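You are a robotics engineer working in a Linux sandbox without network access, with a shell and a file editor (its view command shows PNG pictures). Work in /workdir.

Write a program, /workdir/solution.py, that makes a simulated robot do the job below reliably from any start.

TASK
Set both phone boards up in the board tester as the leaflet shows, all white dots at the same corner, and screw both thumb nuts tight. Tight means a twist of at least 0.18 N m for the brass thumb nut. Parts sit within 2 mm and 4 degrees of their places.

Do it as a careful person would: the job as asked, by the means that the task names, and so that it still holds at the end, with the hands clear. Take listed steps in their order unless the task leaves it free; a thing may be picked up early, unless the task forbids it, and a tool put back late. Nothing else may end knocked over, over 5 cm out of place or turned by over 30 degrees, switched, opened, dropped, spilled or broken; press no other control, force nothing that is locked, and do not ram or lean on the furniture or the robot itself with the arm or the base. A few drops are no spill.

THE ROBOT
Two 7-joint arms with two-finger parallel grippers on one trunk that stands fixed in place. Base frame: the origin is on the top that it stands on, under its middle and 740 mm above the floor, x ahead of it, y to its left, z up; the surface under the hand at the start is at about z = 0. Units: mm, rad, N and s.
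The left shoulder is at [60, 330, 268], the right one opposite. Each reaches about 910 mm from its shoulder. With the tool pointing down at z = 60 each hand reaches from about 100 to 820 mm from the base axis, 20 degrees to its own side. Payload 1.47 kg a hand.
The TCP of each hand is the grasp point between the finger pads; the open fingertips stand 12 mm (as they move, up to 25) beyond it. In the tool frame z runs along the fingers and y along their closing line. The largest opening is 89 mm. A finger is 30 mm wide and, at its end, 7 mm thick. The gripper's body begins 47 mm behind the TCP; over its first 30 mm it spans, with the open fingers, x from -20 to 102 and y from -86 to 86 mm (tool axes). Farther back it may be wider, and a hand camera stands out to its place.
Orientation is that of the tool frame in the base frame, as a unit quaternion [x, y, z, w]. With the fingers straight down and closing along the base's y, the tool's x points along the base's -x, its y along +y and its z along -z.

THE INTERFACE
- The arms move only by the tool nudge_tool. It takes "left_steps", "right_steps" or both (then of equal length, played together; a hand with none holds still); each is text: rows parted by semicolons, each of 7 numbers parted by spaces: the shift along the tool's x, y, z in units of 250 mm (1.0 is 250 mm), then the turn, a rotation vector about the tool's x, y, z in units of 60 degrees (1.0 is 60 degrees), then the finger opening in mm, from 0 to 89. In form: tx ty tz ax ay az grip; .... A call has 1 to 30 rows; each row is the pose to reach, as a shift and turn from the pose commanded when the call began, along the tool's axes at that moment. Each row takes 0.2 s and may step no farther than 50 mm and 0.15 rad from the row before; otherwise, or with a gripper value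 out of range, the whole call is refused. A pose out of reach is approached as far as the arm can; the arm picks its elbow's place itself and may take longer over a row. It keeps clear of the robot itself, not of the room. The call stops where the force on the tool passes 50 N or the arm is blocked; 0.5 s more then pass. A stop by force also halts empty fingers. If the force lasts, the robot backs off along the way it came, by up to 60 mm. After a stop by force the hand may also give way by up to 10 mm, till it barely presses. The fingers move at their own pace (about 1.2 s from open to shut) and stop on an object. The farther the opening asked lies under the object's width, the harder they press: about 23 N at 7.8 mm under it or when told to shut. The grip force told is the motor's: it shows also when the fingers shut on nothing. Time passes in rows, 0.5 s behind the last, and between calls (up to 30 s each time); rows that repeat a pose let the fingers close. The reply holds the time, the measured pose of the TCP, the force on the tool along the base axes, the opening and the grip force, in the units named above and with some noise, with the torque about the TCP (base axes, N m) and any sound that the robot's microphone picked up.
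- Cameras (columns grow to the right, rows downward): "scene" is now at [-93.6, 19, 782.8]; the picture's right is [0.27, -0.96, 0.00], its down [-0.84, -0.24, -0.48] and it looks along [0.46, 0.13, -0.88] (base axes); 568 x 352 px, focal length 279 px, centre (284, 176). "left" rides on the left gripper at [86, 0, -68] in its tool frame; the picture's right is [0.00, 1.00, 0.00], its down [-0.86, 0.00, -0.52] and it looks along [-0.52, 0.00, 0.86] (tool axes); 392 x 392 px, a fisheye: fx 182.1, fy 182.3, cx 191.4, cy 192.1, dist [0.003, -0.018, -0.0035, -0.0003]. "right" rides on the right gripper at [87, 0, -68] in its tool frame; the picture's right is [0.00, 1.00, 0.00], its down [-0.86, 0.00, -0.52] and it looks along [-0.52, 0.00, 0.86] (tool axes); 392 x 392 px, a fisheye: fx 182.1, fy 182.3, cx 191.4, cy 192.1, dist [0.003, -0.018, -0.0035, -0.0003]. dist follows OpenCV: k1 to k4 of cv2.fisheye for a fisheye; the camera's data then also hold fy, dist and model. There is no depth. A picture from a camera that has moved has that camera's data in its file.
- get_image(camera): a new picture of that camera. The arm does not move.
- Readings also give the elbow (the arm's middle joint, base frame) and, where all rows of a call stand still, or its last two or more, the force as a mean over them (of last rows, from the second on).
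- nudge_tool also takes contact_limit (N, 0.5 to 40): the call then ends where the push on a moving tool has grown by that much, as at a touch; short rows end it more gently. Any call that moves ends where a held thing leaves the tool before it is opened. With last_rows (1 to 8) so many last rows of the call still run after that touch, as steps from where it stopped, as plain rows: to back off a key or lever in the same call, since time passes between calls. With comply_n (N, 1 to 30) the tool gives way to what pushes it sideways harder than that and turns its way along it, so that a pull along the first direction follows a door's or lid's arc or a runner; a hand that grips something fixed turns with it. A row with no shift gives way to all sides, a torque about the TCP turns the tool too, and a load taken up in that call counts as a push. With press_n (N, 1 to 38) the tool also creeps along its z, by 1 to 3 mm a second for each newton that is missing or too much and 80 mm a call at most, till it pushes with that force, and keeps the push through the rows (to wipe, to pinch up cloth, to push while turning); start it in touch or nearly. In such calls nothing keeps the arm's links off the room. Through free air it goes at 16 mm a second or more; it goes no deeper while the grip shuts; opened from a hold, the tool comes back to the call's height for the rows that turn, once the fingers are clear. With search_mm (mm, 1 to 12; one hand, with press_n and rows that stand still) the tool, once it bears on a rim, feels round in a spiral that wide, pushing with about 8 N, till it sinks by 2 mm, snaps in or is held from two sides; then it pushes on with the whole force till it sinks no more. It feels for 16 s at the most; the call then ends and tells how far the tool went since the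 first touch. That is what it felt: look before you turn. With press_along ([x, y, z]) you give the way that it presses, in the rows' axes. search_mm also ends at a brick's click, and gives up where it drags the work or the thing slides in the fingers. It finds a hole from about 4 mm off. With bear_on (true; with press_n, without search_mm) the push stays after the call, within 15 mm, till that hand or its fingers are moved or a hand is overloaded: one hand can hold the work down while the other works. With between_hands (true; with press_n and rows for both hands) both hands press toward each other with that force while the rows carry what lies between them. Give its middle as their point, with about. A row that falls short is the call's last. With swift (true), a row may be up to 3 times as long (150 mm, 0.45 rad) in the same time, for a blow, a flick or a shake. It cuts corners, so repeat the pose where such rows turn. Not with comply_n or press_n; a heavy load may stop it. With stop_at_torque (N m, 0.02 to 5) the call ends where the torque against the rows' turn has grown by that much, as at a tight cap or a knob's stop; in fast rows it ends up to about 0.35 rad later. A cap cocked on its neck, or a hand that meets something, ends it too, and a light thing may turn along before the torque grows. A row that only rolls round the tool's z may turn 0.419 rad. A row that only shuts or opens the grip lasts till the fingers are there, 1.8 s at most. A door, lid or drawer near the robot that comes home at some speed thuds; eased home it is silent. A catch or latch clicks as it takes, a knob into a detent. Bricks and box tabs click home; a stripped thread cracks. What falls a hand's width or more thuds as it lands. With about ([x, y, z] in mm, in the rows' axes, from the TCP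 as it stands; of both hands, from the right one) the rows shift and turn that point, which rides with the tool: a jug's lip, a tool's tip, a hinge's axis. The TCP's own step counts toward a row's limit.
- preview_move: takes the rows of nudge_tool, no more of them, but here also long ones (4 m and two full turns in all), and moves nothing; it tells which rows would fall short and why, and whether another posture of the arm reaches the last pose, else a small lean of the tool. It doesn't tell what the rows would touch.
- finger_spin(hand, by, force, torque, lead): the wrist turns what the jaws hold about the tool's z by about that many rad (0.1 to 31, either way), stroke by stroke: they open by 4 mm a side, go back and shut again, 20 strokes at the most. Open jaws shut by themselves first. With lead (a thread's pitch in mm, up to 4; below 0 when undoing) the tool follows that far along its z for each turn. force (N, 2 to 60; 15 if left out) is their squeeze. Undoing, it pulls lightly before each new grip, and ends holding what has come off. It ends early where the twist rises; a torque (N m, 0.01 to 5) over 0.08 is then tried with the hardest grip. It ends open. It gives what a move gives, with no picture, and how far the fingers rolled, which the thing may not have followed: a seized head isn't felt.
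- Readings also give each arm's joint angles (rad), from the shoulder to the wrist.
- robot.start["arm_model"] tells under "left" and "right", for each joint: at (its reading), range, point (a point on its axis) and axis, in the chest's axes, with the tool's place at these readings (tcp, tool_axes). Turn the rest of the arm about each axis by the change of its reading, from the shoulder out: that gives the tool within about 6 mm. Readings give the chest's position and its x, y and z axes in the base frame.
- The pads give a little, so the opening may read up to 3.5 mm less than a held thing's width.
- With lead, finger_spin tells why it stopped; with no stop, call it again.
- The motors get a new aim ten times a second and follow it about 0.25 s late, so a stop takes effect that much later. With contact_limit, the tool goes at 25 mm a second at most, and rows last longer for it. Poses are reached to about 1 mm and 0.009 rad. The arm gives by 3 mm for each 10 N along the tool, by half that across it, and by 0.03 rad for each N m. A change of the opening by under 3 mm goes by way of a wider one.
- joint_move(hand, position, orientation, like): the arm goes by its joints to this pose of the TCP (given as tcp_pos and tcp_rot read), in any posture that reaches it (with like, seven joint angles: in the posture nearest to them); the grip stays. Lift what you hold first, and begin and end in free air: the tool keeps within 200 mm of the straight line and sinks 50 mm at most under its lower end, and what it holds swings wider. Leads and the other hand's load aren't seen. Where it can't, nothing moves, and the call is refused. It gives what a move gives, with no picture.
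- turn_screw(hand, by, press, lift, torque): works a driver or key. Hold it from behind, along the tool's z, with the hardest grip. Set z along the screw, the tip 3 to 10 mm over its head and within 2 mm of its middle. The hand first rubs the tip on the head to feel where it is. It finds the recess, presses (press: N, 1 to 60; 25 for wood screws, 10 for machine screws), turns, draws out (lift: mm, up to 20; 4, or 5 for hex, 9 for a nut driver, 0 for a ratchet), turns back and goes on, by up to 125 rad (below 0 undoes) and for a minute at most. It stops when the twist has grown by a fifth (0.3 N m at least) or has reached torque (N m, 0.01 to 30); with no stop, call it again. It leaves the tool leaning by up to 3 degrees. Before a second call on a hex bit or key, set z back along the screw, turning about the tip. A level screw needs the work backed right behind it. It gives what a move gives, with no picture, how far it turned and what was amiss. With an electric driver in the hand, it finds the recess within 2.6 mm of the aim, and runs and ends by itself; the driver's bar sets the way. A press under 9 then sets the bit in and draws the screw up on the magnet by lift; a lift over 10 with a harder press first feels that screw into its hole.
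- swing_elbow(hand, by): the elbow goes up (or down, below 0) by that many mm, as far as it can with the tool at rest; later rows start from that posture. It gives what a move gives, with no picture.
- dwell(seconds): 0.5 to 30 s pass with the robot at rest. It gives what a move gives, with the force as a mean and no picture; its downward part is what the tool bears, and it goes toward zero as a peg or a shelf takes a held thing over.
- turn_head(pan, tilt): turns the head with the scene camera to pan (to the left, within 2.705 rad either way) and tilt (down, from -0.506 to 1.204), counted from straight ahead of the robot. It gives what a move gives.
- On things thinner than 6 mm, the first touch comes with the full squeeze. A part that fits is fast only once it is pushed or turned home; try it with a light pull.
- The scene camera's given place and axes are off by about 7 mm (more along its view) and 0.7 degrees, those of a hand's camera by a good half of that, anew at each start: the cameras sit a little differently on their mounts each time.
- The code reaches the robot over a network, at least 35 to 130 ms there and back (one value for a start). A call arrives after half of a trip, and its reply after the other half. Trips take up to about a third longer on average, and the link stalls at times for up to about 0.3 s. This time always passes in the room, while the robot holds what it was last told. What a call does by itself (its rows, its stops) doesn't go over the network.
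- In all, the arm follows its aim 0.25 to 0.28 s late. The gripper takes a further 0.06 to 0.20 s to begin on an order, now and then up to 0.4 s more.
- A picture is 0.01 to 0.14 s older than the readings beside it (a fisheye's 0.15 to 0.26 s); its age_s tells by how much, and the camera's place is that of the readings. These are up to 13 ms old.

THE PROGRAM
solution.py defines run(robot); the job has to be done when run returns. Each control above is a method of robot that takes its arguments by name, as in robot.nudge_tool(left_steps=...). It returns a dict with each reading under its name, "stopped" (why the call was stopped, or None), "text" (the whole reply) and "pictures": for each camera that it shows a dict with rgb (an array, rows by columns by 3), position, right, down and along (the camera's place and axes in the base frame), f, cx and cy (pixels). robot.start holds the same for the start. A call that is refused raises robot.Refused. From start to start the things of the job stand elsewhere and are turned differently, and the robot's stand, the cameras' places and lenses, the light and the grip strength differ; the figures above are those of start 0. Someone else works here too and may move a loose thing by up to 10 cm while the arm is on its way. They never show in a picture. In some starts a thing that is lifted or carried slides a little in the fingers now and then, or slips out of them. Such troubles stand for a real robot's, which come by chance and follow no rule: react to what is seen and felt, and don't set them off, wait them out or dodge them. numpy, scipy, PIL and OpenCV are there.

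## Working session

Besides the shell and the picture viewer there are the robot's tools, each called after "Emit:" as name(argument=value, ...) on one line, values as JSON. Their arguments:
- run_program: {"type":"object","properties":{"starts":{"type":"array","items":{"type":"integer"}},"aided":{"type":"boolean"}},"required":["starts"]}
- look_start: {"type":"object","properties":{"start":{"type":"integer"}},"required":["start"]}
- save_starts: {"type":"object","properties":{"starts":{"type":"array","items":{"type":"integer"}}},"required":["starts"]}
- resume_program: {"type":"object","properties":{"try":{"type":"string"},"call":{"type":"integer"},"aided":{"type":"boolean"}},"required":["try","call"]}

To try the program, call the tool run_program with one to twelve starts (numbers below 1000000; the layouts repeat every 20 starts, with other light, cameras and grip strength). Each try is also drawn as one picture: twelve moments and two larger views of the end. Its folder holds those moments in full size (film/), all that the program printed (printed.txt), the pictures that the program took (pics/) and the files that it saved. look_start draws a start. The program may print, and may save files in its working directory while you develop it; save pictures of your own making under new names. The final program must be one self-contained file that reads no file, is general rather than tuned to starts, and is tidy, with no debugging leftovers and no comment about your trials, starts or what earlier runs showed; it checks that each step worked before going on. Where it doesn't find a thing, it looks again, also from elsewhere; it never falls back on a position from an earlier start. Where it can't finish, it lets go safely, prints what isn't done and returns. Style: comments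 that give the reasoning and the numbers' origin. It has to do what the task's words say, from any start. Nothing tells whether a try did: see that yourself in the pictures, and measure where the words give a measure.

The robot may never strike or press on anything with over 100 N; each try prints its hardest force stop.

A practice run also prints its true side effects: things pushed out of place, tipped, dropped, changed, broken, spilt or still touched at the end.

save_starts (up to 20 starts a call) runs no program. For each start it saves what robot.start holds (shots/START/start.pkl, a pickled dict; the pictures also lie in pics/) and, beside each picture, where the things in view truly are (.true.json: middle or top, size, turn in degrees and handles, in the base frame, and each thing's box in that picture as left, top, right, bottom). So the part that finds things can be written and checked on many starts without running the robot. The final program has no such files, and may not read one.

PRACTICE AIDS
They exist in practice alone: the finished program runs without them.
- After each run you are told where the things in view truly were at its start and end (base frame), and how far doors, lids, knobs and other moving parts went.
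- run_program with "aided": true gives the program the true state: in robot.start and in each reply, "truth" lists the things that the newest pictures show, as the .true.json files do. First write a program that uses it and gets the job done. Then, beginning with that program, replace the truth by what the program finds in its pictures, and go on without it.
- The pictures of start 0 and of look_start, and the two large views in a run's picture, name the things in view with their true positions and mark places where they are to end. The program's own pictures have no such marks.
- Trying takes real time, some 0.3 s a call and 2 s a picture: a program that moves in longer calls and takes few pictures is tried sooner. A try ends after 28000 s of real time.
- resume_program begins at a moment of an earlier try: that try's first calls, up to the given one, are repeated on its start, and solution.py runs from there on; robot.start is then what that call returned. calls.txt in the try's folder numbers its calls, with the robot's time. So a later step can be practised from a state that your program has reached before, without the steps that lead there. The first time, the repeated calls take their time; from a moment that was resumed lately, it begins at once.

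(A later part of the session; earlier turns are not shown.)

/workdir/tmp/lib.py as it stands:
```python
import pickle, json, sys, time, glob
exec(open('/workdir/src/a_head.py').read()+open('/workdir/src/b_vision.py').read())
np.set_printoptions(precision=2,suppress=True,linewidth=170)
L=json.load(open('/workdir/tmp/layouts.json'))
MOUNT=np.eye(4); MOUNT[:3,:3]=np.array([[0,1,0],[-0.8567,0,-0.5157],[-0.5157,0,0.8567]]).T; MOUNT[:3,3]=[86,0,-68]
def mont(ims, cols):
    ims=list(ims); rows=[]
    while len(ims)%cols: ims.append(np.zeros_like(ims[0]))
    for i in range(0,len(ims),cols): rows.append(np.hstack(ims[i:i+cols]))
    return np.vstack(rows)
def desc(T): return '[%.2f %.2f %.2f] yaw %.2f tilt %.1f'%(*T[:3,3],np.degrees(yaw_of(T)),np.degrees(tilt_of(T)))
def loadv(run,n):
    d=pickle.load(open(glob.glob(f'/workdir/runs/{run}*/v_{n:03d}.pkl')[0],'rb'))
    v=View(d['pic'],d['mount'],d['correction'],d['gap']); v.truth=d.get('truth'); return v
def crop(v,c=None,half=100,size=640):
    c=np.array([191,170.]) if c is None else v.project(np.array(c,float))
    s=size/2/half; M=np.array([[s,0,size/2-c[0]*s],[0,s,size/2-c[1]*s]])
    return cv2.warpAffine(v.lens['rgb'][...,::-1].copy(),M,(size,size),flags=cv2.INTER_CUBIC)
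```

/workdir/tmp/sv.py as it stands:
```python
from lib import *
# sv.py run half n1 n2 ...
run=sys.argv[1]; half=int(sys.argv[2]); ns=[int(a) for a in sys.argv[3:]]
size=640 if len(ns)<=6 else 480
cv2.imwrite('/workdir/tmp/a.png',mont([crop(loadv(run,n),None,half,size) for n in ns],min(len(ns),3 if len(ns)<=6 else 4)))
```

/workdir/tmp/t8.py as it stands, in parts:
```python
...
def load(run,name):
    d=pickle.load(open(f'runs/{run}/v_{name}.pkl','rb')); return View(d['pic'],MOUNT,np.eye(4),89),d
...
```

```bash
cd /workdir; for s in 0 1; do echo == $s; grep -E "SETBACK|BIAS|SLIDE|OFF|TEXT|coax|feel from" runs/013_start$s/printed.txt | cut -c1-330; done
```

```text
== 0
  52.8 #50   feel from [ 0.46 -0.98 14.06] free miss [-0.34  0.62  0.06] rot [0.27 0.21 0.21] z 40.7 F [0.4, -0.6, 0.4] gap 66.2
  55.4 BIAS [-0.24 0.06 -0.02] yaw -0.05 tilt 0.2
  64.6 SLIDE [0.24 -0.88 -0.31] yaw -0.03 tilt 0.1
  70.8 #65   feel from [ 0.    0.   42.93] TOUCH miss [-0.1  -0.3  38.83] rot [-0. -0. -0.] z 79.5 F [-0.1, 0.0, -0.4] gap 51.9
  90.0 #66 TEXT ['the left tool went since the first touch: [-0.9, 1.4, -1.2]']
  91.1 #67   feel from [0.   0.   1.93] TOUCH miss [0.   0.4  2.03] rot [-0.  0.  0.] z 42.7 F [-0.3, 0.8, 1.3] gap 51.9
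  97.1 OFF locating plate [-0.22 0.05 -0.00] yaw -0.36 tilt 0.0 q 0.91 | free [-0.18 0.07 -0.28] yaw -0.35 tilt 0.5 q 0.91
 121.5 #94   feel from [ 0.38 -0.27 13.98] free miss [-0.02  0.03 -0.02] rot [-0.    0.   -0.08] z 40.3 F [1.1, -0.9, -0.3] gap 39.3
 123.9 BIAS [-0.31 -0.19 -0.00] yaw 0.23 tilt 0.1
 133.1 SLIDE [0.26 -0.54 -0.01] yaw -0.47 tilt 0.1
 140.7 #109   feel from [ 0.46 -0.2   7.6 ] free miss [0.16 0.2  1.7 ] rot [-0.3   0.05 -0.36] z 51.1 F [-1.8, 0.5, 3.1] gap 26.1
 147.1 OFF signal board [-0.34 -0.00 0.00] yaw -0.27 tilt 0.0 q 0.99 | free [-0.40 -0.01 0.20] yaw -0.37 tilt 2.2 q 0.99
 170.6 #144   feel from [-0.17 -0.54 13.38] free miss [ 0.33 -0.14  0.38] rot [ 0.16 -0.02  0.09] z 42.2 F [-0.2, -1.0, 0.5] gap 57.8
 173.3 BIAS [0.01 -0.75 -0.01] yaw -0.27 tilt 0.2
 182.4 SLIDE [0.08 -0.06 -0.01] yaw 0.32 tilt 0.1
 193.2 #160   feel from [ 0.    0.   33.43] TOUCH miss [ 0.4  -0.2   3.23] rot [-0.25 -0.07  0.  ] z 54.6 F [-0.4, 0.0, 0.7] gap 44.0
 199.3 OFF pin plate [-0.13 -0.10 0.00] yaw -0.06 tilt 0.0 q 0.92 | free [-0.14 0.05 0.80] yaw -0.07 tilt 3.4 q 0.91
 219.9 #186   feel from [-0.12 -0.52 13.58] free miss [-0.02  0.28  1.28] rot [-0.07  0.09 -0.2 ] z 41.6 F [-0.2, 0.1, 0.7] gap 40.4
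 222.4 BIAS [0.33 -0.92 0.00] yaw 0.47 tilt 0.6
 231.7 SLIDE [-0.33 0.57 -0.02] yaw -0.21 tilt 0.0
 238.9 #201   feel from [0.97 0.01 8.84] free miss [-0.53 -0.19 -0.16] rot [ 0.06 -0.08 -0.27] z 60.6 F [-0.2, 0.6, -0.3] gap 23.8
 254.7 OFF logic board [-0.05 0.29 0.00] yaw 0.11 tilt 0.0 q 0.95 | free [-2.73 0.55 7.18] yaw -0.14 tilt 5.7 q 0.90
 278.3 #242   feel from [ 0.12  0.52 14.42] free miss [-0.28 -0.78 -0.48] rot [-0.34 -0.12  0.13] z 41.8 F [0.2, -0.5, 0.1] gap 53.9
 280.9 BIAS [0.01 -0.65 0.01] yaw -0.23 tilt 0.3
 290.2 SLIDE [0.27 -0.43 -0.38] yaw 0.17 tilt 0.2
 299.0 #257   feel from [ 0.    0.   24.91] TOUCH miss [ 0.4  -0.4   3.01] rot [ 0. -0.  0.] z 63.1 F [-0.2, 0.0, 1.0] gap 40.1
 305.0 OFF pressure plate [-0.50 -0.46 0.00] yaw 0.14 tilt 0.0 q 0.86 | free [-0.52 0.07 4.92] yaw -0.56 tilt 5.0 q 0.73
 320.8 #280   feel from [ 0.57  0.19 14.15] free miss [-0.53  0.09 -0.15] rot [0.09 0.07 0.  ] z 41.3 F [-0.7, -0.4, -0.2] gap 39.3
 330.9 BIAS [-0.78 -0.84 0.05] yaw -0.00 tilt 3.5
 336.7 SLIDE [-0.59 0.88 -0.17] yaw -0.00 tilt 0.1
 343.2 #304   feel from [ 0.23  0.24 14.32] TOUCH miss [-0.07 -0.16  6.82] rot [0.12 0.24 0.  ] z 85.1 F [-0.5, 0.1, 0.7] gap 25.4
 349.6 #305 TEXT ['the left tool went since the first touch: [0.2, 0.2, -1.5]', 'stopped in row 2 (left hand): it sank and bears again, or is held from two sides; the commanded pose is now the measured one']
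== 1
  58.1 #51   feel from [ 0.48 -0.15 13.66] free miss [-1.12 -0.05  0.16] rot [-0.07  0.25  0.14] z 40.8 F [0.6, -1.0, -0.2] gap 66.0
  60.7 BIAS [0.06 1.46 0.79] yaw -0.32 tilt 0.0
  65.4 SLIDE [0.69 -1.24 -0.87] yaw 0.33 tilt 0.3
  77.7 #66   feel from [ 0.    0.   43.64] TOUCH miss [-0.2  -0.3   2.44] rot [ 0.24  0.1  -0.09] z 43.5 F [-0.4, -0.8, 0.4] gap 52.1
  83.7 OFF locating plate [-0.34 0.35 -0.00] yaw -0.03 tilt 0.0 q 0.89 | free [-0.44 0.33 -0.72] yaw 0.02 tilt 1.2 q 0.92
 103.0 #92   feel from [ 0.43  0.13 13.58] free miss [-0.97  0.53  0.88] rot [-0.11 -0.4  -0.08] z 41.2 F [-0.4, 0.6, -0.3] gap 40.4
 110.0 BIAS [0.00 0.18 0.01] yaw 0.10 tilt 1.5
 115.1 SLIDE [1.00 -0.26 0.02] yaw 0.03 tilt 0.2
 122.3 #112   feel from [-0.52 -0.56  8.09] TOUCH miss [0.88 0.74 3.59] rot [-0.03  0.1  -0.05] z 54.8 F [-0.5, 1.1, 0.5] gap 23.6
 130.3 OFF signal board [0.09 0.24 -0.00] yaw -0.18 tilt 0.0 q 1.00 | free [0.09 0.26 0.37] yaw -0.23 tilt 1.6 q 1.00
 157.5 #150   feel from [-0.4   0.62 13.78] free miss [ 0.6  -0.68  0.68] rot [-0.16  0.01  0.12] z 42.5 F [0.1, -0.3, 0.2] gap 57.6
 160.1 BIAS [0.25 0.11 0.04] yaw 0.02 tilt 0.1
 165.0 SLIDE [0.02 -0.00 -0.71] yaw -0.08 tilt 0.6
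 175.7 #165   feel from [ 0.    0.   33.63] TOUCH miss [ 0.3  -0.8   2.93] rot [-0.08 -0.09 -0.07] z 55.2 F [1.0, -2.5, -0.4] gap 43.9
 181.8 OFF pin plate [-0.34 -0.20 0.00] yaw -0.07 tilt 0.0 q 0.86 | free [-0.41 -0.11 0.43] yaw -0.10 tilt 2.1 q 0.89
 204.5 #191   feel from [ 0.15  0.33 13.58] free miss [ 0.35 -0.57  0.68] rot [-0.25 -0.07 -0.16] z 41.0 F [0.6, 0.3, -0.3] gap 39.6
 208.6 BIAS [0.68 0.68 -0.08] yaw -0.49 tilt 5.9
 213.5 SLIDE [0.71 -0.55 0.01] yaw 0.74 tilt 7.2
 221.2 #207   feel from [-0.39  0.25  8.06] TOUCH miss [ 0.51 -0.65  2.56] rot [ 0.03  0.04 -0.06] z 62.2 F [0.0, 0.3, 0.2] gap 23.7
 228.0 OFF logic board [0.27 0.08 0.00] yaw -0.17 tilt 0.0 q 0.89 | free [1.07 0.15 1.84] yaw -0.12 tilt 0.2 q 0.89
 243.5 #235   feel from [-0.06 -0.39 13.82] free miss [-0.06 -0.89  0.02] rot [-0.08 -0.08 -0.  ] z 42.3 F [0.0, -0.9, 0.1] gap 54.3
 246.1 BIAS [0.20 0.56 0.25] yaw -0.11 tilt 0.1
 250.9 SLIDE [-0.05 -0.45 -0.94] yaw 0.04 tilt 0.5
 259.8 #249   feel from [ 0.    0.   25.36] TOUCH miss [0.5  0.2  2.06] rot [ 0.  0. -0.] z 63.7 F [0.1, -0.5, 1.2] gap 40.1
 265.7 OFF pressure plate [-0.42 0.11 0.00] yaw -0.07 tilt 0.0 q 0.89 | free [-0.40 0.15 0.47] yaw -0.09 tilt 1.1 q 0.88
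 282.5 #272   feel from [ 1.02  0.7  14.64] free miss [-0.68 -0.9  -0.96] rot [ 0.16 -0.16  0.16] z 39.8 F [-0.6, 0.5, 0.2] gap 39.6
 285.9 BIAS [-0.42 0.37 0.03] yaw -0.01 tilt 3.4
 291.9 SLIDE [0.97 -0.37 0.05] yaw 0.00 tilt 0.0
 300.6 #289   feel from [ 0.39 -0.07 14.27] TOUCH miss [-0.41 -0.57  6.67] rot [-0.35 -0.07 -0.29] z 84.3 F [0.3, -2.1, -0.3] gap 25.3
 308.2 #290 TEXT ['the left tool went since the first touch: [0.2, -0.6, -0.9]', 'stopped in row 2 (left hand): it sank and bears again, or is held from two sides; the commanded pose is now the measured one']
```

```bash
cd /workdir && for s in 0 1; do echo == $s; awk '/spot thumb nut/{f=1} f' runs/013_start$s/printed.txt | sed -e "s/'size': \[[^]]*\], //g" -e 's/left_//g' | cut -c1-560; done
```

```text
== 0
 305.0    spot thumb nut ['0.69 [ 486. -170.]', '0.61 [ 238. -204.]', '0.17 [474. 318.]', '0.17 [464. 262.]']
 305.0    spot thumb nut ['0.75 [ 492. -180.]', '0.56 [ 244. -220.]', '0.16 [472. 306.]', '0.15 [474. 260.]']
 309.3 #270 look 28 left [495.8 -107.2 102.4] yaw -101.0 lean [ 0.5 -0. ] j7 -66 elbow z 468
 309.3    spot thumb nut ['0.82 [ 494. -172.]', '0.14 [516. -66.]', '0.12 [400. -54.]']
 311.9 #274 look 29 left [493.6 -173.3 79.4] yaw -100.9 lean [-0.1 -0.2] j7 -61 elbow z 417
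 311.9    fit_nut [492.73 -172.83 9.20] yaw 0.55 tilt 2.5 axis [ 0.03 -0.03  1.  ] misfit 0.0215 TRUE [493.0, -173.0] yaw -91.0 tilt 0 z [9.0, 24.0]
 311.9    fit_edges thumb nut [492.96 -173.36 9.15] yaw 3.29 tilt 0.0 q 0.94 n 46 TRUE [493.0, -173.0] yaw -91.0 tilt 0 z [9.0, 24.0] 
 311.9    fit_edges thumb nut [493.38 -172.73 8.11] yaw -5.43 tilt 0.0 q 0.92 n 35 TRUE [493.0, -173.0] yaw -91.0 tilt 0 z [9.0, 24.0] 
 311.9    fit_edges thumb nut [493.03 -173.29 9.13] yaw 0.35 tilt 0.0 q 0.87 n 76 TRUE [493.0, -173.0] yaw -91.0 tilt 0 z [9.0, 24.0] 
 314.1   grip 40.0 gap 39.3 force 0.0 F [0.1, 0.4, -0.1] z 79.3
 318.2 #279   approach in 4 calls miss [0.57 0.19 0.15] rot [0.09 0.07 0.  ]
 320.8 #280   feel from [ 0.57  0.19 14.15] free miss [-0.53  0.09 -0.15] rot [0.09 0.07 0.  ] z 41.3 F [-0.7, -0.4, -0.2] gap 39.3
 330.2   grip 18.0 gap 25.6 force 22.4 F [0.0, 0.6, 0.5] z 41.4
 330.9 #293 look 30 left [493.3 -173.7 41.6] yaw -100.9 lean [-0.1 -0.2] j7 -62 elbow z 406
 330.9    measure_held thumb nut [493.70 -174.22 9.13] yaw -101.03 tilt 3.5 q 0.89 n 31 TRUE [493.0, -173.0] yaw -91.0 tilt 0 z [9.0, 24.0] 
 330.9 BIAS [-0.78 -0.84 0.05] yaw -0.00 tilt 3.5
 336.7 #298 look 31 left [262.4 69.8 103.0] yaw -97.3 lean [ 0.1 -0.1] j7 -36 elbow z 561
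 336.7    measure_held thumb nut [262.84 69.14 70.57] yaw -97.34 tilt 3.6 q 0.89 n 31 TRUE [262.0, 71.0] yaw -87.0 tilt 0 z [70.0, 85.0] 
 336.7 SLIDE [-0.59 0.88 -0.17] yaw -0.00 tilt 0.1
 336.7    fit_edges tester base [256.13 23.37 -0.15] yaw 82.78 tilt 0.0 q 0.97 n 104 TRUE [256.0, 24.0] yaw 83.0 tilt 0 z [0.0, 58.0] 
 341.3 #303   approach in 4 calls miss [0.23 0.24 0.32] rot [0.12 0.24 0.  ]
 341.3        hover nut [48.32 -0.06 60.16] yaw -180.00 tilt 0.3 tool [261.9 71.0 92.6] yaw -97.2 lean [-0.3 -0.3] F [0.5, -0.3, 0.0] T [-0.01, 0.02, 0.0] j7 -36
 343.2 #304   feel from [ 0.23  0.24 14.32] TOUCH miss [-0.07 -0.16  6.82] rot [0.12 0.24 0.  ] z 85.1 F [-0.5, 0.1, 0.7] gap 25.4
 343.2        feel nut [47.89 0.19 52.66] yaw -180.00 tilt 0.3 tool [261.6 70.6 85.1] yaw -97.2 lean [-0.3 -0.3] F [-0.5, 0.1, 0.7] T [0.03, -0.02, -0.04] j7 -37
 349.6 #305 TEXT ['the left tool went since the first touch: [0.2, 0.2, -1.5]', 'stopped in row 2 (left hand): it sank and bears again, or is held from two sides; the commanded pose is now the measured one']
 349.6        search nut [48.36 0.13 50.76] yaw 179.52 tilt 0.5 tool [261.6 71.4 83.2] yaw -97.7 lean [-0.1  0.2] F [-0.9, 0.3, -0.1] T [0.04, 0.03, 0.02] j7 -38
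 350.4 #307 look 32 left [261.7 70.4 83.5] yaw -97.7 lean [-0.2  0.2] j7 -38 elbow z 563
 350.4 TRUE [262.0, 71.0] yaw -83.0 tilt 0 z [52.0, 67.0]
 379.2 #308 finger_spin {'hand': 'left', 'by': 6.3, 'lead': 1.0, 'torque': 0.3} 
      t: 379.2 | tcp_pos: [261.5, 70.8, 82.3] | tcp_rot: [-0.651, 0.759, -0.003, -0.006] | wrist_force: [0.0, 0.1, 0.6] | mean force: [0.08, 0.06, 0.19] | wrist_torque: [-0.03, 0.01, 0.0] | finger_gap: 38.4 | finger_force: 0.0 | joint angles: [1.246, -0.218, -0.36, 2.738, -0.115, 0.606, -0.735] | elbow: [73.5, 351.8, 563.5] | fingers rolled: 6.301 | strokes: 4
 379.2        spin nut [47.47 0.23 49.86] yaw 178.46 tilt 1.0 tool [261.5 70.8 82.3] yaw -98.8 lean [-0.2  0.7] F [0.0, 0.1, 0.6] T [-0.03, 0.01, 0.0] j7 -42
 379.2 [{'name': 'tester base', 'centre': [256.0, 24.0, 29.0], 'yaw': 83.0, 'tilt': 0, 'foot_top_z': [0.0, 58.0]}, {'name': 'brass thumb nut', 'centre': [241.0, -213.0, 8.0], 'yaw': -54.0, 'tilt': 0, 'foot_top_z': [0.0, 15.0]}, {'name': 'brass thumb nut', 'centre': [262.0, 71.0, 59.0], 'yaw': -84.0, 'tilt': 0, 'foot_top_z': [51.0, 66.0]}]
 444.1 #310 finger_spin {'hand': 'left', 'by': 25, 'lead': 1.0, 'torque': 0.3} 
      t: 444.1 | tcp_pos: [261.5, 71.5, 79.0] | tcp_rot: [0.568, 0.823, 0.002, -0.004] | wrist_force: [0.4, 0.4, -0.1] | mean force: [0.13, 0.18, 0.1] | wrist_torque: [-0.01, -0.04, -0.01] | finger_gap: 38.4 | finger_force: 0.1 | joint angles: [1.93, -0.367, -1.086, 2.707, -0.522, 0.689, -3.054] | elbow: [133.6, 391.7, 549.5] | fingers rolled: 18.326 | strokes: 7
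 444.1        spin nut [48.27 1.27 46.57] yaw 28.00 tilt 0.7 tool [261.5 71.5 79.0] yaw 110.8 lean [0.1 0.5] F [0.4, 0.4, -0.1] T [-0.01, -0.04, -0.01] j7 -175
 444.1 [{'name': 'tester base', 'centre': [256.0, 24.0, 29.0], 'yaw': 83.0, 'tilt': 0, 'foot_top_z': [0.0, 58.0]}, {'name': 'brass thumb nut', 'centre': [241.0, -213.0, 8.0], 'yaw': -54.0, 'tilt': 0, 'foot_top_z': [0.0, 15.0]}, {'name': 'brass thumb nut', 'centre': [261.0, 71.0, 56.0], 'yaw': -54.0, 'tilt': 0, 'foot_top_z': [48.0, 63.0]}]
 516.0 #312 finger_spin {'hand': 'left', 'by': 25, 'lead': 1.0, 'torque': 0.3} 
      t: 516.0 | tcp_pos: [261.7, 71.0, 75.7] | tcp_rot: [0.567, 0.824, 0.001, -0.003] | wrist_force: [0.0, 0.7, 0.0] | mean force: [-0.14, 0.3, -0.09] | wrist_torque: [0.02, -0.02, -0.01] | finger_gap: 38.4 | finger_force: 0.1 | joint angles: [1.95, -0.354, -1.107, 2.709, -0.52, 0.672, -3.054] | elbow: [131.0, 387.6, 550.4] | fingers rolled: 15.01 | strokes: 7 | stopped: it turns too hard, or the strokes slip, at about 0.24 N m
 516.0        spin nut [47.71 0.98 43.27] yaw 28.16 tilt 0.6 tool [261.7 71.0 75.7] yaw 110.9 lean [0.1 0.3] F [0.0, 0.7, 0.0] T [0.02, -0.02, -0.01] j7 -175
 516.0 [{'name': 'tester base', 'centre': [256.0, 24.0, 29.0], 'yaw': 83.0, 'tilt': 0, 'foot_top_z': [0.0, 58.0]}, {'name': 'brass thumb nut', 'centre': [241.0, -213.0, 8.0], 'yaw': -54.0, 'tilt': 0, 'foot_top_z': [0.0, 15.0]}, {'name': 'brass thumb nut', 'centre': [261.0, 71.0, 53.0], 'yaw': 99.0, 'tilt': 0, 'foot_top_z': [46.0, 61.0]}]
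 555.3 #314 finger_spin {'hand': 'left', 'by': 25, 'lead': 1.0, 'torque': 0.3} 
      t: 555.3 | tcp_pos: [261.8, 71.5, 74.5] | tcp_rot: [-0.34, 0.94, 0.002, -0.002] | wrist_force: [0.3, 0.6, -0.3] | mean force: [0.03, -0.12, -0.15] | wrist_torque: [-0.02, -0.02, -0.03] | finger_gap: 38.4 | finger_force: 0.0 | joint angles: [1.379, -0.195, -0.496, 2.733, -0.162, 0.592, -1.421] | elbow: [81.0, 346.3, 565.0] | fingers rolled: 5.428 | strokes: 4 | stopped: the twist at the wrist rose to the torque asked for
 555.3        spin nut [48.29 0.11 42.06] yaw 136.99 tilt 0.4 tool [261.8 71.5 74.5] yaw -140.2 lean [-0.3  0.1] F [0.3, 0.6, -0.3] T [-0.02, -0.02, -0.03] j7 -81
 555.3 [{'name': 'tester base', 'centre': [256.0, 24.0, 29.0], 'yaw': 83.0, 'tilt': 0, 'foot_top_z': [0.0, 58.0]}, {'name': 'brass thumb nut', 'centre': [241.0, -213.0, 8.0], 'yaw': -54.0, 'tilt': 0, 'foot_top_z': [0.0, 15.0]}, {'name': 'brass thumb nut', 'centre': [261.0, 71.0, 53.0], 'yaw': 57.0, 'tilt': 0, 'foot_top_z': [46.0, 61.0]}]
 557.1 #318 look 33 left [262.1 72.1 99.9] yaw -140.1 lean [-0.4  0.1] j7 -80 elbow z 565
 557.1 END real 844 s, calls 318, looks 33
== 1
 265.7    spot thumb nut ['0.70 [ 434. -216.]', '0.66 [ 158. -146.]', '0.18 [436. 346.]', '0.16 [436. 300.]']
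 265.7    spot thumb nut ['0.78 [ 434. -214.]', '0.76 [ 156. -150.]', '0.19 [434. 292.]', '0.17 [242. 236.]']
 270.3 #262 look 27 left [433.5 -139.3 99.8] yaw -90.0 lean [-0.3 -0. ] j7 -56 elbow z 470
 270.3    spot thumb nut ['0.81 [ 436. -214.]', '0.14 [ 454. -106.]', '0.12 [338. -94.]', '0.11 [ 444. -196.]']
 272.7 #266 look 28 left [436.7 -213.9 79.5] yaw -90.0 lean [-0.1  0.3] j7 -50 elbow z 411
 272.7    fit_nut [440.31 -213.95 9.03] yaw -2.10 tilt 16.8 axis [-0.29 -0.03  0.96] misfit 0.0267 TRUE [437.0, -215.0] yaw 73.0 tilt 0 z [9.0, 24.0]
 272.7    fit_edges thumb nut [436.45 -214.82 8.67] yaw 4.72 tilt 0.0 q 0.96 n 50 TRUE [437.0, -215.0] yaw 73.0 tilt 0 z [9.0, 24.0] 
 272.7    fit_edges thumb nut [436.94 -214.72 8.41] yaw 3.93 tilt 0.0 q 0.97 n 38 TRUE [437.0, -215.0] yaw 73.0 tilt 0 z [9.0, 24.0] 
 272.7    fit_edges thumb nut [436.58 -214.80 8.45] yaw 0.79 tilt 0.0 q 0.93 n 85 TRUE [437.0, -215.0] yaw 73.0 tilt 0 z [9.0, 24.0] 
 275.4   grip 40.0 gap 39.6 force 0.0 F [-0.2, -0.4, -0.7] z 79.4
 280.0 #271   approach in 4 calls miss [1.02 0.7  0.64] rot [-0.16 -0.   -0.  ]
 282.5 #272   feel from [ 1.02  0.7  14.64] free miss [-0.68 -0.9  -0.96] rot [ 0.16 -0.16  0.16] z 39.8 F [-0.6, 0.5, 0.2] gap 39.6
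 285.1   grip 18.0 gap 25.3 force 27.5 F [-1.2, 0.9, -1.2] z 40.0
 285.9 #276 look 29 left [436.7 -213.8 40.2] yaw -89.9 lean [ 0.1 -0.1] j7 -50 elbow z 394
 285.9    measure_held thumb nut [436.21 -215.22 8.44] yaw -89.99 tilt 3.4 q 1.00 n 34 TRUE [437.0, -215.0] yaw 73.0 tilt 0 z [9.0, 24.0] 
 285.9 BIAS [-0.42 0.37 0.03] yaw -0.01 tilt 3.4
 291.9 #281 look 30 left [300.8 101.9 102.1] yaw -81.4 lean [ 0.1 -0.2] j7 -19 elbow z 554
 291.9    measure_held thumb nut [300.58 100.22 70.58] yaw -81.59 tilt 3.4 q 1.00 n 34 TRUE [301.0, 101.0] yaw 82.0 tilt 0 z [71.0, 86.0] 
 291.9 SLIDE [0.97 -0.37 0.05] yaw 0.00 tilt 0.0
 291.9    fit_edges tester base [304.83 63.04 0.13] yaw -81.68 tilt 0.0 q 0.96 n 98 TRUE [305.0, 63.0] yaw -82.0 tilt 0 z [0.0, 58.0] 
 297.1 #286   approach in 4 calls miss [ 0.59 -0.17 -0.43] rot [-0.04  0.12 -0.29]
 298.6        hover nut [48.14 0.31 60.40] yaw 0.28 tilt 0.1 tool [312.5 16.7 91.9] yaw -81.2 lean [ 0.  -0.2] F [0.0, -0.3, -0.4] T [0.01, -0.03, -0.03] j7 -31
 300.6 #289   feel from [ 0.39 -0.07 14.27] TOUCH miss [-0.41 -0.57  6.67] rot [-0.35 -0.07 -0.29] z 84.3 F [0.3, -2.1, -0.3] gap 25.3
 300.6        feel nut [48.70 -0.49 52.81] yaw -0.29 tilt 0.4 tool [311.7 16.2 84.3] yaw -81.8 lean [0.2 0.2] F [0.3, -2.1, -0.3] T [-0.03, 0.01, 0.01] j7 -33
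 308.2 #290 TEXT ['the left tool went since the first touch: [0.2, -0.6, -0.9]', 'stopped in row 2 (left hand): it sank and bears again, or is held from two sides; the commanded pose is now the measured one']
 308.2        search nut [49.06 -0.27 51.00] yaw -0.05 tilt 0.6 tool [312.3 15.5 82.5] yaw -81.6 lean [-0.4 -0.6] F [0.1, -1.1, 0.1] T [-0.03, -0.02, -0.01] j7 -34
 309.0 #292 look 31 left [312.2 16.1 82.5] yaw -81.6 lean [-0.4 -0.5] j7 -34 elbow z 559
 309.0 TRUE [312.0, 15.0] yaw 83.0 tilt 0 z [52.0, 67.0]
 337.4 #293 finger_spin {'hand': 'left', 'by': 6.3, 'lead': 1.0, 'torque': 0.3} 
      t: 337.4 | tcp_pos: [312.3, 15.3, 81.0] | tcp_rot: [0.751, -0.661, -0.004, 0.001] | wrist_force: [-0.1, -0.9, 0.2] | mean force: [0.0, 0.16, 0.08] | wrist_torque: [-0.01, 0.0, 0.01] | finger_gap: 38.3 | finger_force: 0.2 | joint angles: [1.225, 0.042, -0.328, 2.47, 0.026, 0.641, -0.569] | elbow: [99.4, 274.6, 560.9] | fingers rolled: 6.301 | strokes: 4
 337.4        spin nut [49.42 -0.34 49.51] yaw -1.19 tilt 0.5 tool [312.3 15.3 81.0] yaw -82.7 lean [-0.4 -0.3] F [-0.1, -0.9, 0.2] T [-0.01, 0.0, 0.01] j7 -33
 337.4 [{'name': 'tester base', 'centre': [305.0, 63.0, 29.0], 'yaw': -82.0, 'tilt': 0, 'foot_top_z': [0.0, 58.0]}, {'name': 'brass thumb nut', 'centre': [158.0, -149.0, 8.0], 'yaw': -84.0, 'tilt': 0, 'foot_top_z': [0.0, 15.0]}, {'name': 'brass thumb nut', 'centre': [312.0, 15.0, 59.0], 'yaw': 83.0, 'tilt': 0, 'foot_top_z': [51.0, 66.0]}]
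 400.1 #295 finger_spin {'hand': 'left', 'by': 25, 'lead': 1.0, 'torque': 0.3} 
      t: 400.1 | tcp_pos: [312.0, 15.0, 77.9] | tcp_rot: [0.197, 0.98, 0.008, -0.003] | wrist_force: [0.0, -0.5, 0.1] | mean force: [-0.05, -0.03, 0.06] | wrist_torque: [-0.02, -0.01, 0.0] | finger_gap: 38.3 | finger_force: 0.0 | joint angles: [0.536, 0.054, 0.361, 2.464, -0.045, 0.642, -2.604] | elbow: [106.0, 278.7, 554.1] | fingers rolled: 17.802 | strokes: 7
 400.1        spin nut [46.89 -0.65 46.43] yaw -121.21 tilt 1.2 tool [312.0 15.0 77.9] yaw 157.3 lean [-0.8  0.5] F [0.0, -0.5, 0.1] T [-0.02, -0.01, 0.0] j7 -149
 400.1 [{'name': 'tester base', 'centre': [305.0, 63.0, 29.0], 'yaw': -82.0, 'tilt': 0, 'foot_top_z': [0.0, 58.0]}, {'name': 'brass thumb nut', 'centre': [158.0, -149.0, 8.0], 'yaw': -84.0, 'tilt': 0, 'foot_top_z': [0.0, 15.0]}, {'name': 'brass thumb nut', 'centre': [312.0, 15.0, 56.0], 'yaw': 143.0, 'tilt': 0, 'foot_top_z': [49.0, 64.0]}]
 461.2 #297 finger_spin {'hand': 'left', 'by': 25, 'lead': 1.0, 'torque': 0.3} 
      t: 461.2 | tcp_pos: [312.6, 14.7, 74.8] | tcp_rot: [0.195, 0.981, 0.005, -0.002] | wrist_force: [0.2, 0.1, 1.4] | mean force: [-0.03, -0.12, 0.13] | wrist_torque: [0.01, -0.01, 0.02] | finger_gap: 38.3 | finger_force: 0.1 | joint angles: [0.384, 0.066, 0.51, 2.47, -0.066, 0.623, -2.588] | elbow: [112.7, 283.6, 558.0] | fingers rolled: 15.708 | strokes: 6
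 461.2        spin nut [47.47 -0.11 43.32] yaw -120.96 tilt 0.8 tool [312.6 14.7 74.8] yaw 157.5 lean [-0.5  0.3] F [0.2, 0.1, 1.4] T [0.01, -0.01, 0.02] j7 -148
 461.2 [{'name': 'tester base', 'centre': [305.0, 63.0, 29.0], 'yaw': -82.0, 'tilt': 0, 'foot_top_z': [0.0, 58.0]}, {'name': 'brass thumb nut', 'centre': [158.0, -149.0, 8.0], 'yaw': -84.0, 'tilt': 0, 'foot_top_z': [0.0, 15.0]}, {'name': 'brass thumb nut', 'centre': [312.0, 15.0, 54.0], 'yaw': -37.0, 'tilt': 0, 'foot_top_z': [46.0, 61.0]}]
 486.3 #299 finger_spin {'hand': 'left', 'by': 25, 'lead': 1.0, 'torque': 0.3} 
      t: 486.3 | tcp_pos: [312.4, 14.4, 74.3] | tcp_rot: [0.873, -0.487, -0.004, -0.006] | wrist_force: [0.6, 0.1, 1.0] | mean force: [0.1, 0.27, 0.09] | wrist_torque: [-0.03, -0.02, -0.03] | finger_gap: 38.3 | finger_force: 0.0 | joint angles: [0.489, 0.066, 0.408, 2.468, -0.059, 0.625, -0.073] | elbow: [109.6, 277.6, 559.7] | fingers rolled: 1.047 | strokes: 3 | stopped: the twist at the wrist rose to the torque asked for
 486.3        spin nut [50.16 0.44 42.79] yaw 23.21 tilt 0.6 tool [312.4 14.4 74.3] yaw -58.3 lean [ 0.4 -0.7] F [0.6, 0.1, 1.0] T [-0.03, -0.02, -0.03] j7 -4
 486.3 [{'name': 'tester base', 'centre': [305.0, 63.0, 29.0], 'yaw': -82.0, 'tilt': 0, 'foot_top_z': [0.0, 58.0]}, {'name': 'brass thumb nut', 'centre': [158.0, -149.0, 8.0], 'yaw': -84.0, 'tilt': 0, 'foot_top_z': [0.0, 15.0]}, {'name': 'brass thumb nut', 'centre': [312.0, 15.0, 53.0], 'yaw': -132.0, 'tilt': 0, 'foot_top_z': [46.0, 61.0]}]
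 488.1 #303 look 32 left [312.5 15.8 99.5] yaw -58.3 lean [ 0.2 -0.6] j7 -6 elbow z 564
 488.1 END real 737 s, calls 303, looks 32
```

```bash
cd /workdir && grep -E "look|grip 18|measure_held" runs/013_start1/printed.txt | cut -c1-170 | sed -n 8,42p; python3 tmp/sv.py 013_start1 60 10 11 19 20 29 30
```

```text
  60.7    measure_held locating plate [332.36 304.03 16.21] yaw -94.76 tilt 0.0 q 0.98 n 80 TRUE [333.0, 304.0] yaw -95.0 tilt 0 z [17.0, 26.0] 
  65.4 #59 look 8 left [298.2 100.3 98.6] yaw -81.8 lean [-0.   0.1] j7 -40 elbow z 564
  65.4    measure_held locating plate [297.67 100.00 74.59] yaw -81.58 tilt 0.3 q 0.95 n 78 TRUE [298.0, 99.0] yaw -82.0 tilt 0 z [75.0, 85.0] 
  83.7 #74 look 9 left [298.5 101.6 100.1] yaw -81.4 lean [-0.3  0.1] j7 -40 elbow z 566
  91.7 #82 look 10 left [431.9 -69.4 98.4] yaw -97.3 lean [-0.1  0.4] j7 -47 elbow z 515
 109.3   grip 18.0 gap 23.6 force 27.4 F [-0.2, 0.4, 2.3] z 42.4
 110.0 #101 look 11 left [427.6 -123.0 42.6] yaw -97.3 lean [-0.2  0.3] j7 -41 elbow z 474
 110.0    measure_held signal board [426.89 -123.51 16.99] yaw -97.41 tilt 1.5 q 0.94 n 48 TRUE [427.0, -124.0] yaw -97.0 tilt 0 z [17.0, 20.0] 
 115.1 #106 look 12 left [301.6 100.5 101.7] yaw -81.8 lean [0.  0.1] j7 -41 elbow z 566
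 115.1    measure_held signal board [301.17 99.65 76.29] yaw -81.82 tilt 1.2 q 0.88 n 44 TRUE [302.0, 99.0] yaw -82.0 tilt 0 z [76.0, 79.0] 
 130.3 #122 look 13 left [299.3 101.2 100.6] yaw -81.7 lean [-0.3  0.1] j7 -41 elbow z 563
 138.9 #131 look 14 left [412.9 254.3 101.7] yaw 83.9 lean [-0.2  0.1] j7 94 elbow z 565
 147.4 #140 look 15 left [421.3 334.1 100.1] yaw -94.8 lean [-0.1  0.2] j7 -94 elbow z 566
 160.1 #153 look 16 left [419.0 296.4 42.4] yaw -95.2 lean [-0.2 -0.1] j7 -89 elbow z 558
 160.1    measure_held pin plate [418.31 296.44 16.96] yaw -95.09 tilt 0.1 q 0.99 n 76 TRUE [419.0, 297.0] yaw -95.0 tilt 0 z [17.0, 26.0] 
 165.0 #158 look 17 left [301.0 100.4 99.6] yaw -81.6 lean [-0. -0.] j7 -43 elbow z 563
 165.0    measure_held pin plate [300.37 100.74 73.40] yaw -81.49 tilt 0.2 q 0.94 n 72 TRUE [301.0, 100.0] yaw -82.0 tilt 0 z [74.0, 84.0] 
 181.8 #173 look 18 left [298.6 100.5 98.2] yaw -81.6 lean [0.1 0.2] j7 -43 elbow z 560
 193.2 #181 look 19 left [361.3 -57.7 101.1] yaw -97.4 lean [-0.3  0. ] j7 -39 elbow z 535
 207.9   grip 18.0 gap 24.7 force 26.8 F [0.2, -0.3, 2.5] z 41.8
 208.6 #196 look 20 left [355.7 -112.9 41.7] yaw -97.5 lean [0.1 0.2] j7 -30 elbow z 502
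 208.6    measure_held logic board [354.85 -112.97 17.01] yaw -96.90 tilt 5.9 q 0.93 n 50 TRUE [355.0, -114.0] yaw -97.0 tilt 8 z [16.0, 23.0] 
 213.5 #201 look 21 left [299.2 99.6 98.8] yaw -81.5 lean [0.1 0.2] j7 -43 elbow z 565
 213.5    measure_held logic board [298.34 99.55 74.06] yaw -80.61 tilt 7.1 q 1.00 n 53 TRUE [299.0, 98.0] yaw -81.0 tilt 8 z [73.0, 80.0] 
 228.0 #216 look 22 left [299.3 101.6 99.7] yaw -81.6 lean [-0.4  0.5] j7 -44 elbow z 562
 232.9 #225 look 23 left [244.8 348.2 104.6] yaw -91.8 lean [-0.1 -0.1] j7 -89 elbow z 465
 246.1 #238 look 24 left [248.8 311.0 42.4] yaw -95.1 lean [-0.   0.1] j7 -46 elbow z 388
 246.1    measure_held pressure plate [248.32 311.53 16.75] yaw -95.00 tilt 0.1 q 0.89 n 85 TRUE [249.0, 312.0] yaw -95.0 tilt 0 z [17.0, 25.0] 
 250.9 #243 look 25 left [299.7 101.9 99.2] yaw -81.9 lean [-0.2  0.2] j7 -8 elbow z 530
 250.9    measure_held pressure plate [298.96 102.82 72.90] yaw -81.88 tilt 0.4 q 0.96 n 93 TRUE [300.0, 102.0] yaw -82.0 tilt 0 z [74.0, 82.0] 
 265.7 #257 look 26 left [298.9 101.9 100.0] yaw -81.4 lean [-0.  0.] j7 -8 elbow z 531
 270.3 #262 look 27 left [433.5 -139.3 99.8] yaw -90.0 lean [-0.3 -0. ] j7 -56 elbow z 470
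 272.7 #266 look 28 left [436.7 -213.9 79.5] yaw -90.0 lean [-0.1  0.3] j7 -50 elbow z 411
 285.1   grip 18.0 gap 25.3 force 27.5 F [-1.2, 0.9, -1.2] z 40.0
 285.9 #276 look 29 left [436.7 -213.8 40.2] yaw -89.9 lean [ 0.1 -0.1] j7 -50 elbow z 394
```

View /workdir/tmp/a.png

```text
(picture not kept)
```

```bash
cd /workdir && python3 - <<'EOF'
import json
L=json.load(open('tmp/layouts.json'))
for k in L:
    print(k,{a.replace('brass thumb ','').replace('board tester ',''):b for a,b in L[k].items() if any(w in a for w in('nut','leaflet','tester base','pressure'))})
EOF
```

```text
0 {'tester base': [256.0, 22.0, 29.0, 85.0], 'pressure plate': [287.0, 308.0, 21.0, -103.0], 'nut0': [241.0, -213.0, 8.0, -54.0], 'nut1': [493.0, -173.0, 17.0, -91.0], 'leaflet': [659.0, 14.0, 133.0, -88.0]}
1 {'tester base': [305.0, 63.0, 29.0, -82.0], 'pressure plate': [249.0, 312.0, 21.0, -95.0], 'nut0': [158.0, -149.0, 8.0, -84.0], 'nut1': [437.0, -215.0, 17.0, 73.0], 'leaflet': [589.0, -7.0, 133.0, -89.0]}
2 {'tester base': [133.0, 95.0, 29.0, 92.0], 'pressure plate': [244.0, 336.0, 21.0, -73.0], 'nut0': [388.0, -199.0, 8.0, 35.0], 'nut1': [463.0, -48.0, 8.0, -25.0], 'leaflet': [609.0, 150.0, 133.0, -90.0]}
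3 {'tester base': [267.0, 104.0, 29.0, -160.0], 'pressure plate': [265.0, 327.0, 21.0, -106.0], 'nut0': [340.0, -150.0, 17.0, -162.0], 'nut1': [493.0, -182.0, 8.0, 103.0], 'leaflet': [633.0, 71.0, 133.0, -93.0]}
4 {'tester base': [400.0, 205.0, 29.0, -5.0], 'pressure plate': [318.0, 383.0, 21.0, -100.0], 'nut0': [416.0, -96.0, 8.0, 134.0], 'nut1': [488.0, -4.0, 8.0, -38.0], 'leaflet': [665.0, 200.0, 133.0, -91.0]}
5 {'tester base': [398.0, 79.0, 29.0, 173.0], 'pressure plate': [325.0, 243.0, 21.0, -95.0], 'nut0': [205.0, -55.0, 8.0, -102.0], 'nut1': [533.0, -56.0, 13.0, 108.0], 'leaflet': [658.0, 35.0, 133.0, -89.0]}
6 {'tester base': [330.0, 229.0, 29.0, -13.0], 'pressure plate': [229.0, 399.0, 21.0, -68.0], 'nut0': [310.0, -146.0, 8.0, -64.0], 'nut1': [460.0, -102.0, 8.0, -129.0], 'leaflet': [644.0, 93.0, 133.0, -90.0]}
7 {'tester base': [416.0, 72.0, 29.0, -21.0], 'pressure plate': [175.0, 299.0, 21.0, -101.0], 'nut0': [326.0, -172.0, 17.0, 59.0], 'nut1': [483.0, -89.0, 8.0, -33.0], 'leaflet': [640.0, 98.0, 133.0, -88.0]}
8 {'tester base': [368.0, 119.0, 29.0, 21.0], 'pressure plate': [268.0, 366.0, 21.0, -57.0], 'nut0': [323.0, -168.0, 8.0, 59.0], 'nut1': [284.0, -119.0, 17.0, -139.0], 'leaflet': [599.0, 220.0, 133.0, -91.0]}
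9 {'tester base': [334.0, 159.0, 29.0, -15.0], 'pressure plate': [255.0, 360.0, 21.0, -98.0], 'nut0': [242.0, -139.0, 8.0, 29.0], 'nut1': [469.0, -148.0, 8.0, 112.0], 'leaflet': [628.0, 66.0, 133.0, -83.0]}
10 {'tester base': [374.0, 99.0, 29.0, 151.0], 'pressure plate': [305.0, 340.0, 21.0, -84.0], 'nut0': [381.0, -180.0, 17.0, 134.0], 'nut1': [439.0, -161.0, 17.0, -95.0], 'leaflet': [604.0, 7.0, 133.0, -90.0]}
11 {'tester base': [438.0, 242.0, 29.0, 123.0], 'pressure plate': [317.0, 447.0, 21.0, -86.0], 'nut0': [243.0, -139.0, 8.0, 121.0], 'nut1': [486.0, -16.0, 8.0, 90.0], 'leaflet': [657.0, 172.0, 133.0, -89.0]}
12 {'tester base': [287.0, 131.0, 29.0, 37.0], 'pressure plate': [266.0, 376.0, 21.0, -94.0], 'nut0': [283.0, -131.0, 17.0, -54.0], 'nut1': [468.0, -96.0, 8.0, 45.0], 'leaflet': [600.0, 162.0, 133.0, -91.0]}
13 {'tester base': [352.0, 2.0, 29.0, -19.0], 'pressure plate': [260.0, 174.0, 21.0, -67.0], 'nut0': [153.0, -44.0, 8.0, -29.0], 'nut1': [461.0, -221.0, 17.0, 156.0], 'leaflet': [623.0, -25.0, 133.0, -93.0]}
14 {'tester base': [301.0, 193.0, 29.0, -142.0], 'pressure plate': [270.0, 420.0, 21.0, -102.0], 'nut0': [284.0, -215.0, 8.0, 50.0], 'nut1': [402.0, -142.0, 8.0, 132.0], 'leaflet': [605.0, 155.0, 133.0, -91.0]}
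15 {'tester base': [299.0, 172.0, 29.0, -88.0], 'pressure plate': [205.0, 372.0, 21.0, -90.0], 'nut0': [342.0, -158.0, 8.0, -129.0], 'nut1': [343.0, -91.0, 12.0, -95.0], 'leaflet': [577.0, 202.0, 133.0, -80.0]}
16 {'tester base': [241.0, 188.0, 29.0, 151.0], 'pressure plate': [217.0, 391.0, 21.0, -87.0], 'nut0': [301.0, -102.0, 8.0, 37.0], 'nut1': [469.0, -78.0, 8.0, 34.0], 'leaflet': [586.0, 255.0, 133.0, -94.0]}
17 {'tester base': [336.0, 132.0, 29.0, -118.0], 'pressure plate': [203.0, 388.0, 21.0, -97.0], 'nut0': [388.0, -151.0, 12.0, 118.0], 'nut1': [405.0, -82.0, 12.0, -87.0], 'leaflet': [559.0, 51.0, 133.0, -95.0]}
18 {'tester base': [231.0, 75.0, 29.0, -106.0], 'pressure plate': [327.0, 338.0, 21.0, -90.0], 'nut0': [198.0, -98.0, 8.0, 139.0], 'nut1': [294.0, -151.0, 8.0, 115.0], 'leaflet': [616.0, 24.0, 133.0, -91.0]}
19 {'tester base': [231.0, 166.0, 29.0, 104.0], 'pressure plate': [297.0, 351.0, 21.0, -72.0], 'nut0': [211.0, -17.0, 8.0, 64.0], 'nut1': [472.0, -57.0, 8.0, -155.0], 'leaflet': [645.0, 107.0, 133.0, -87.0]}
```

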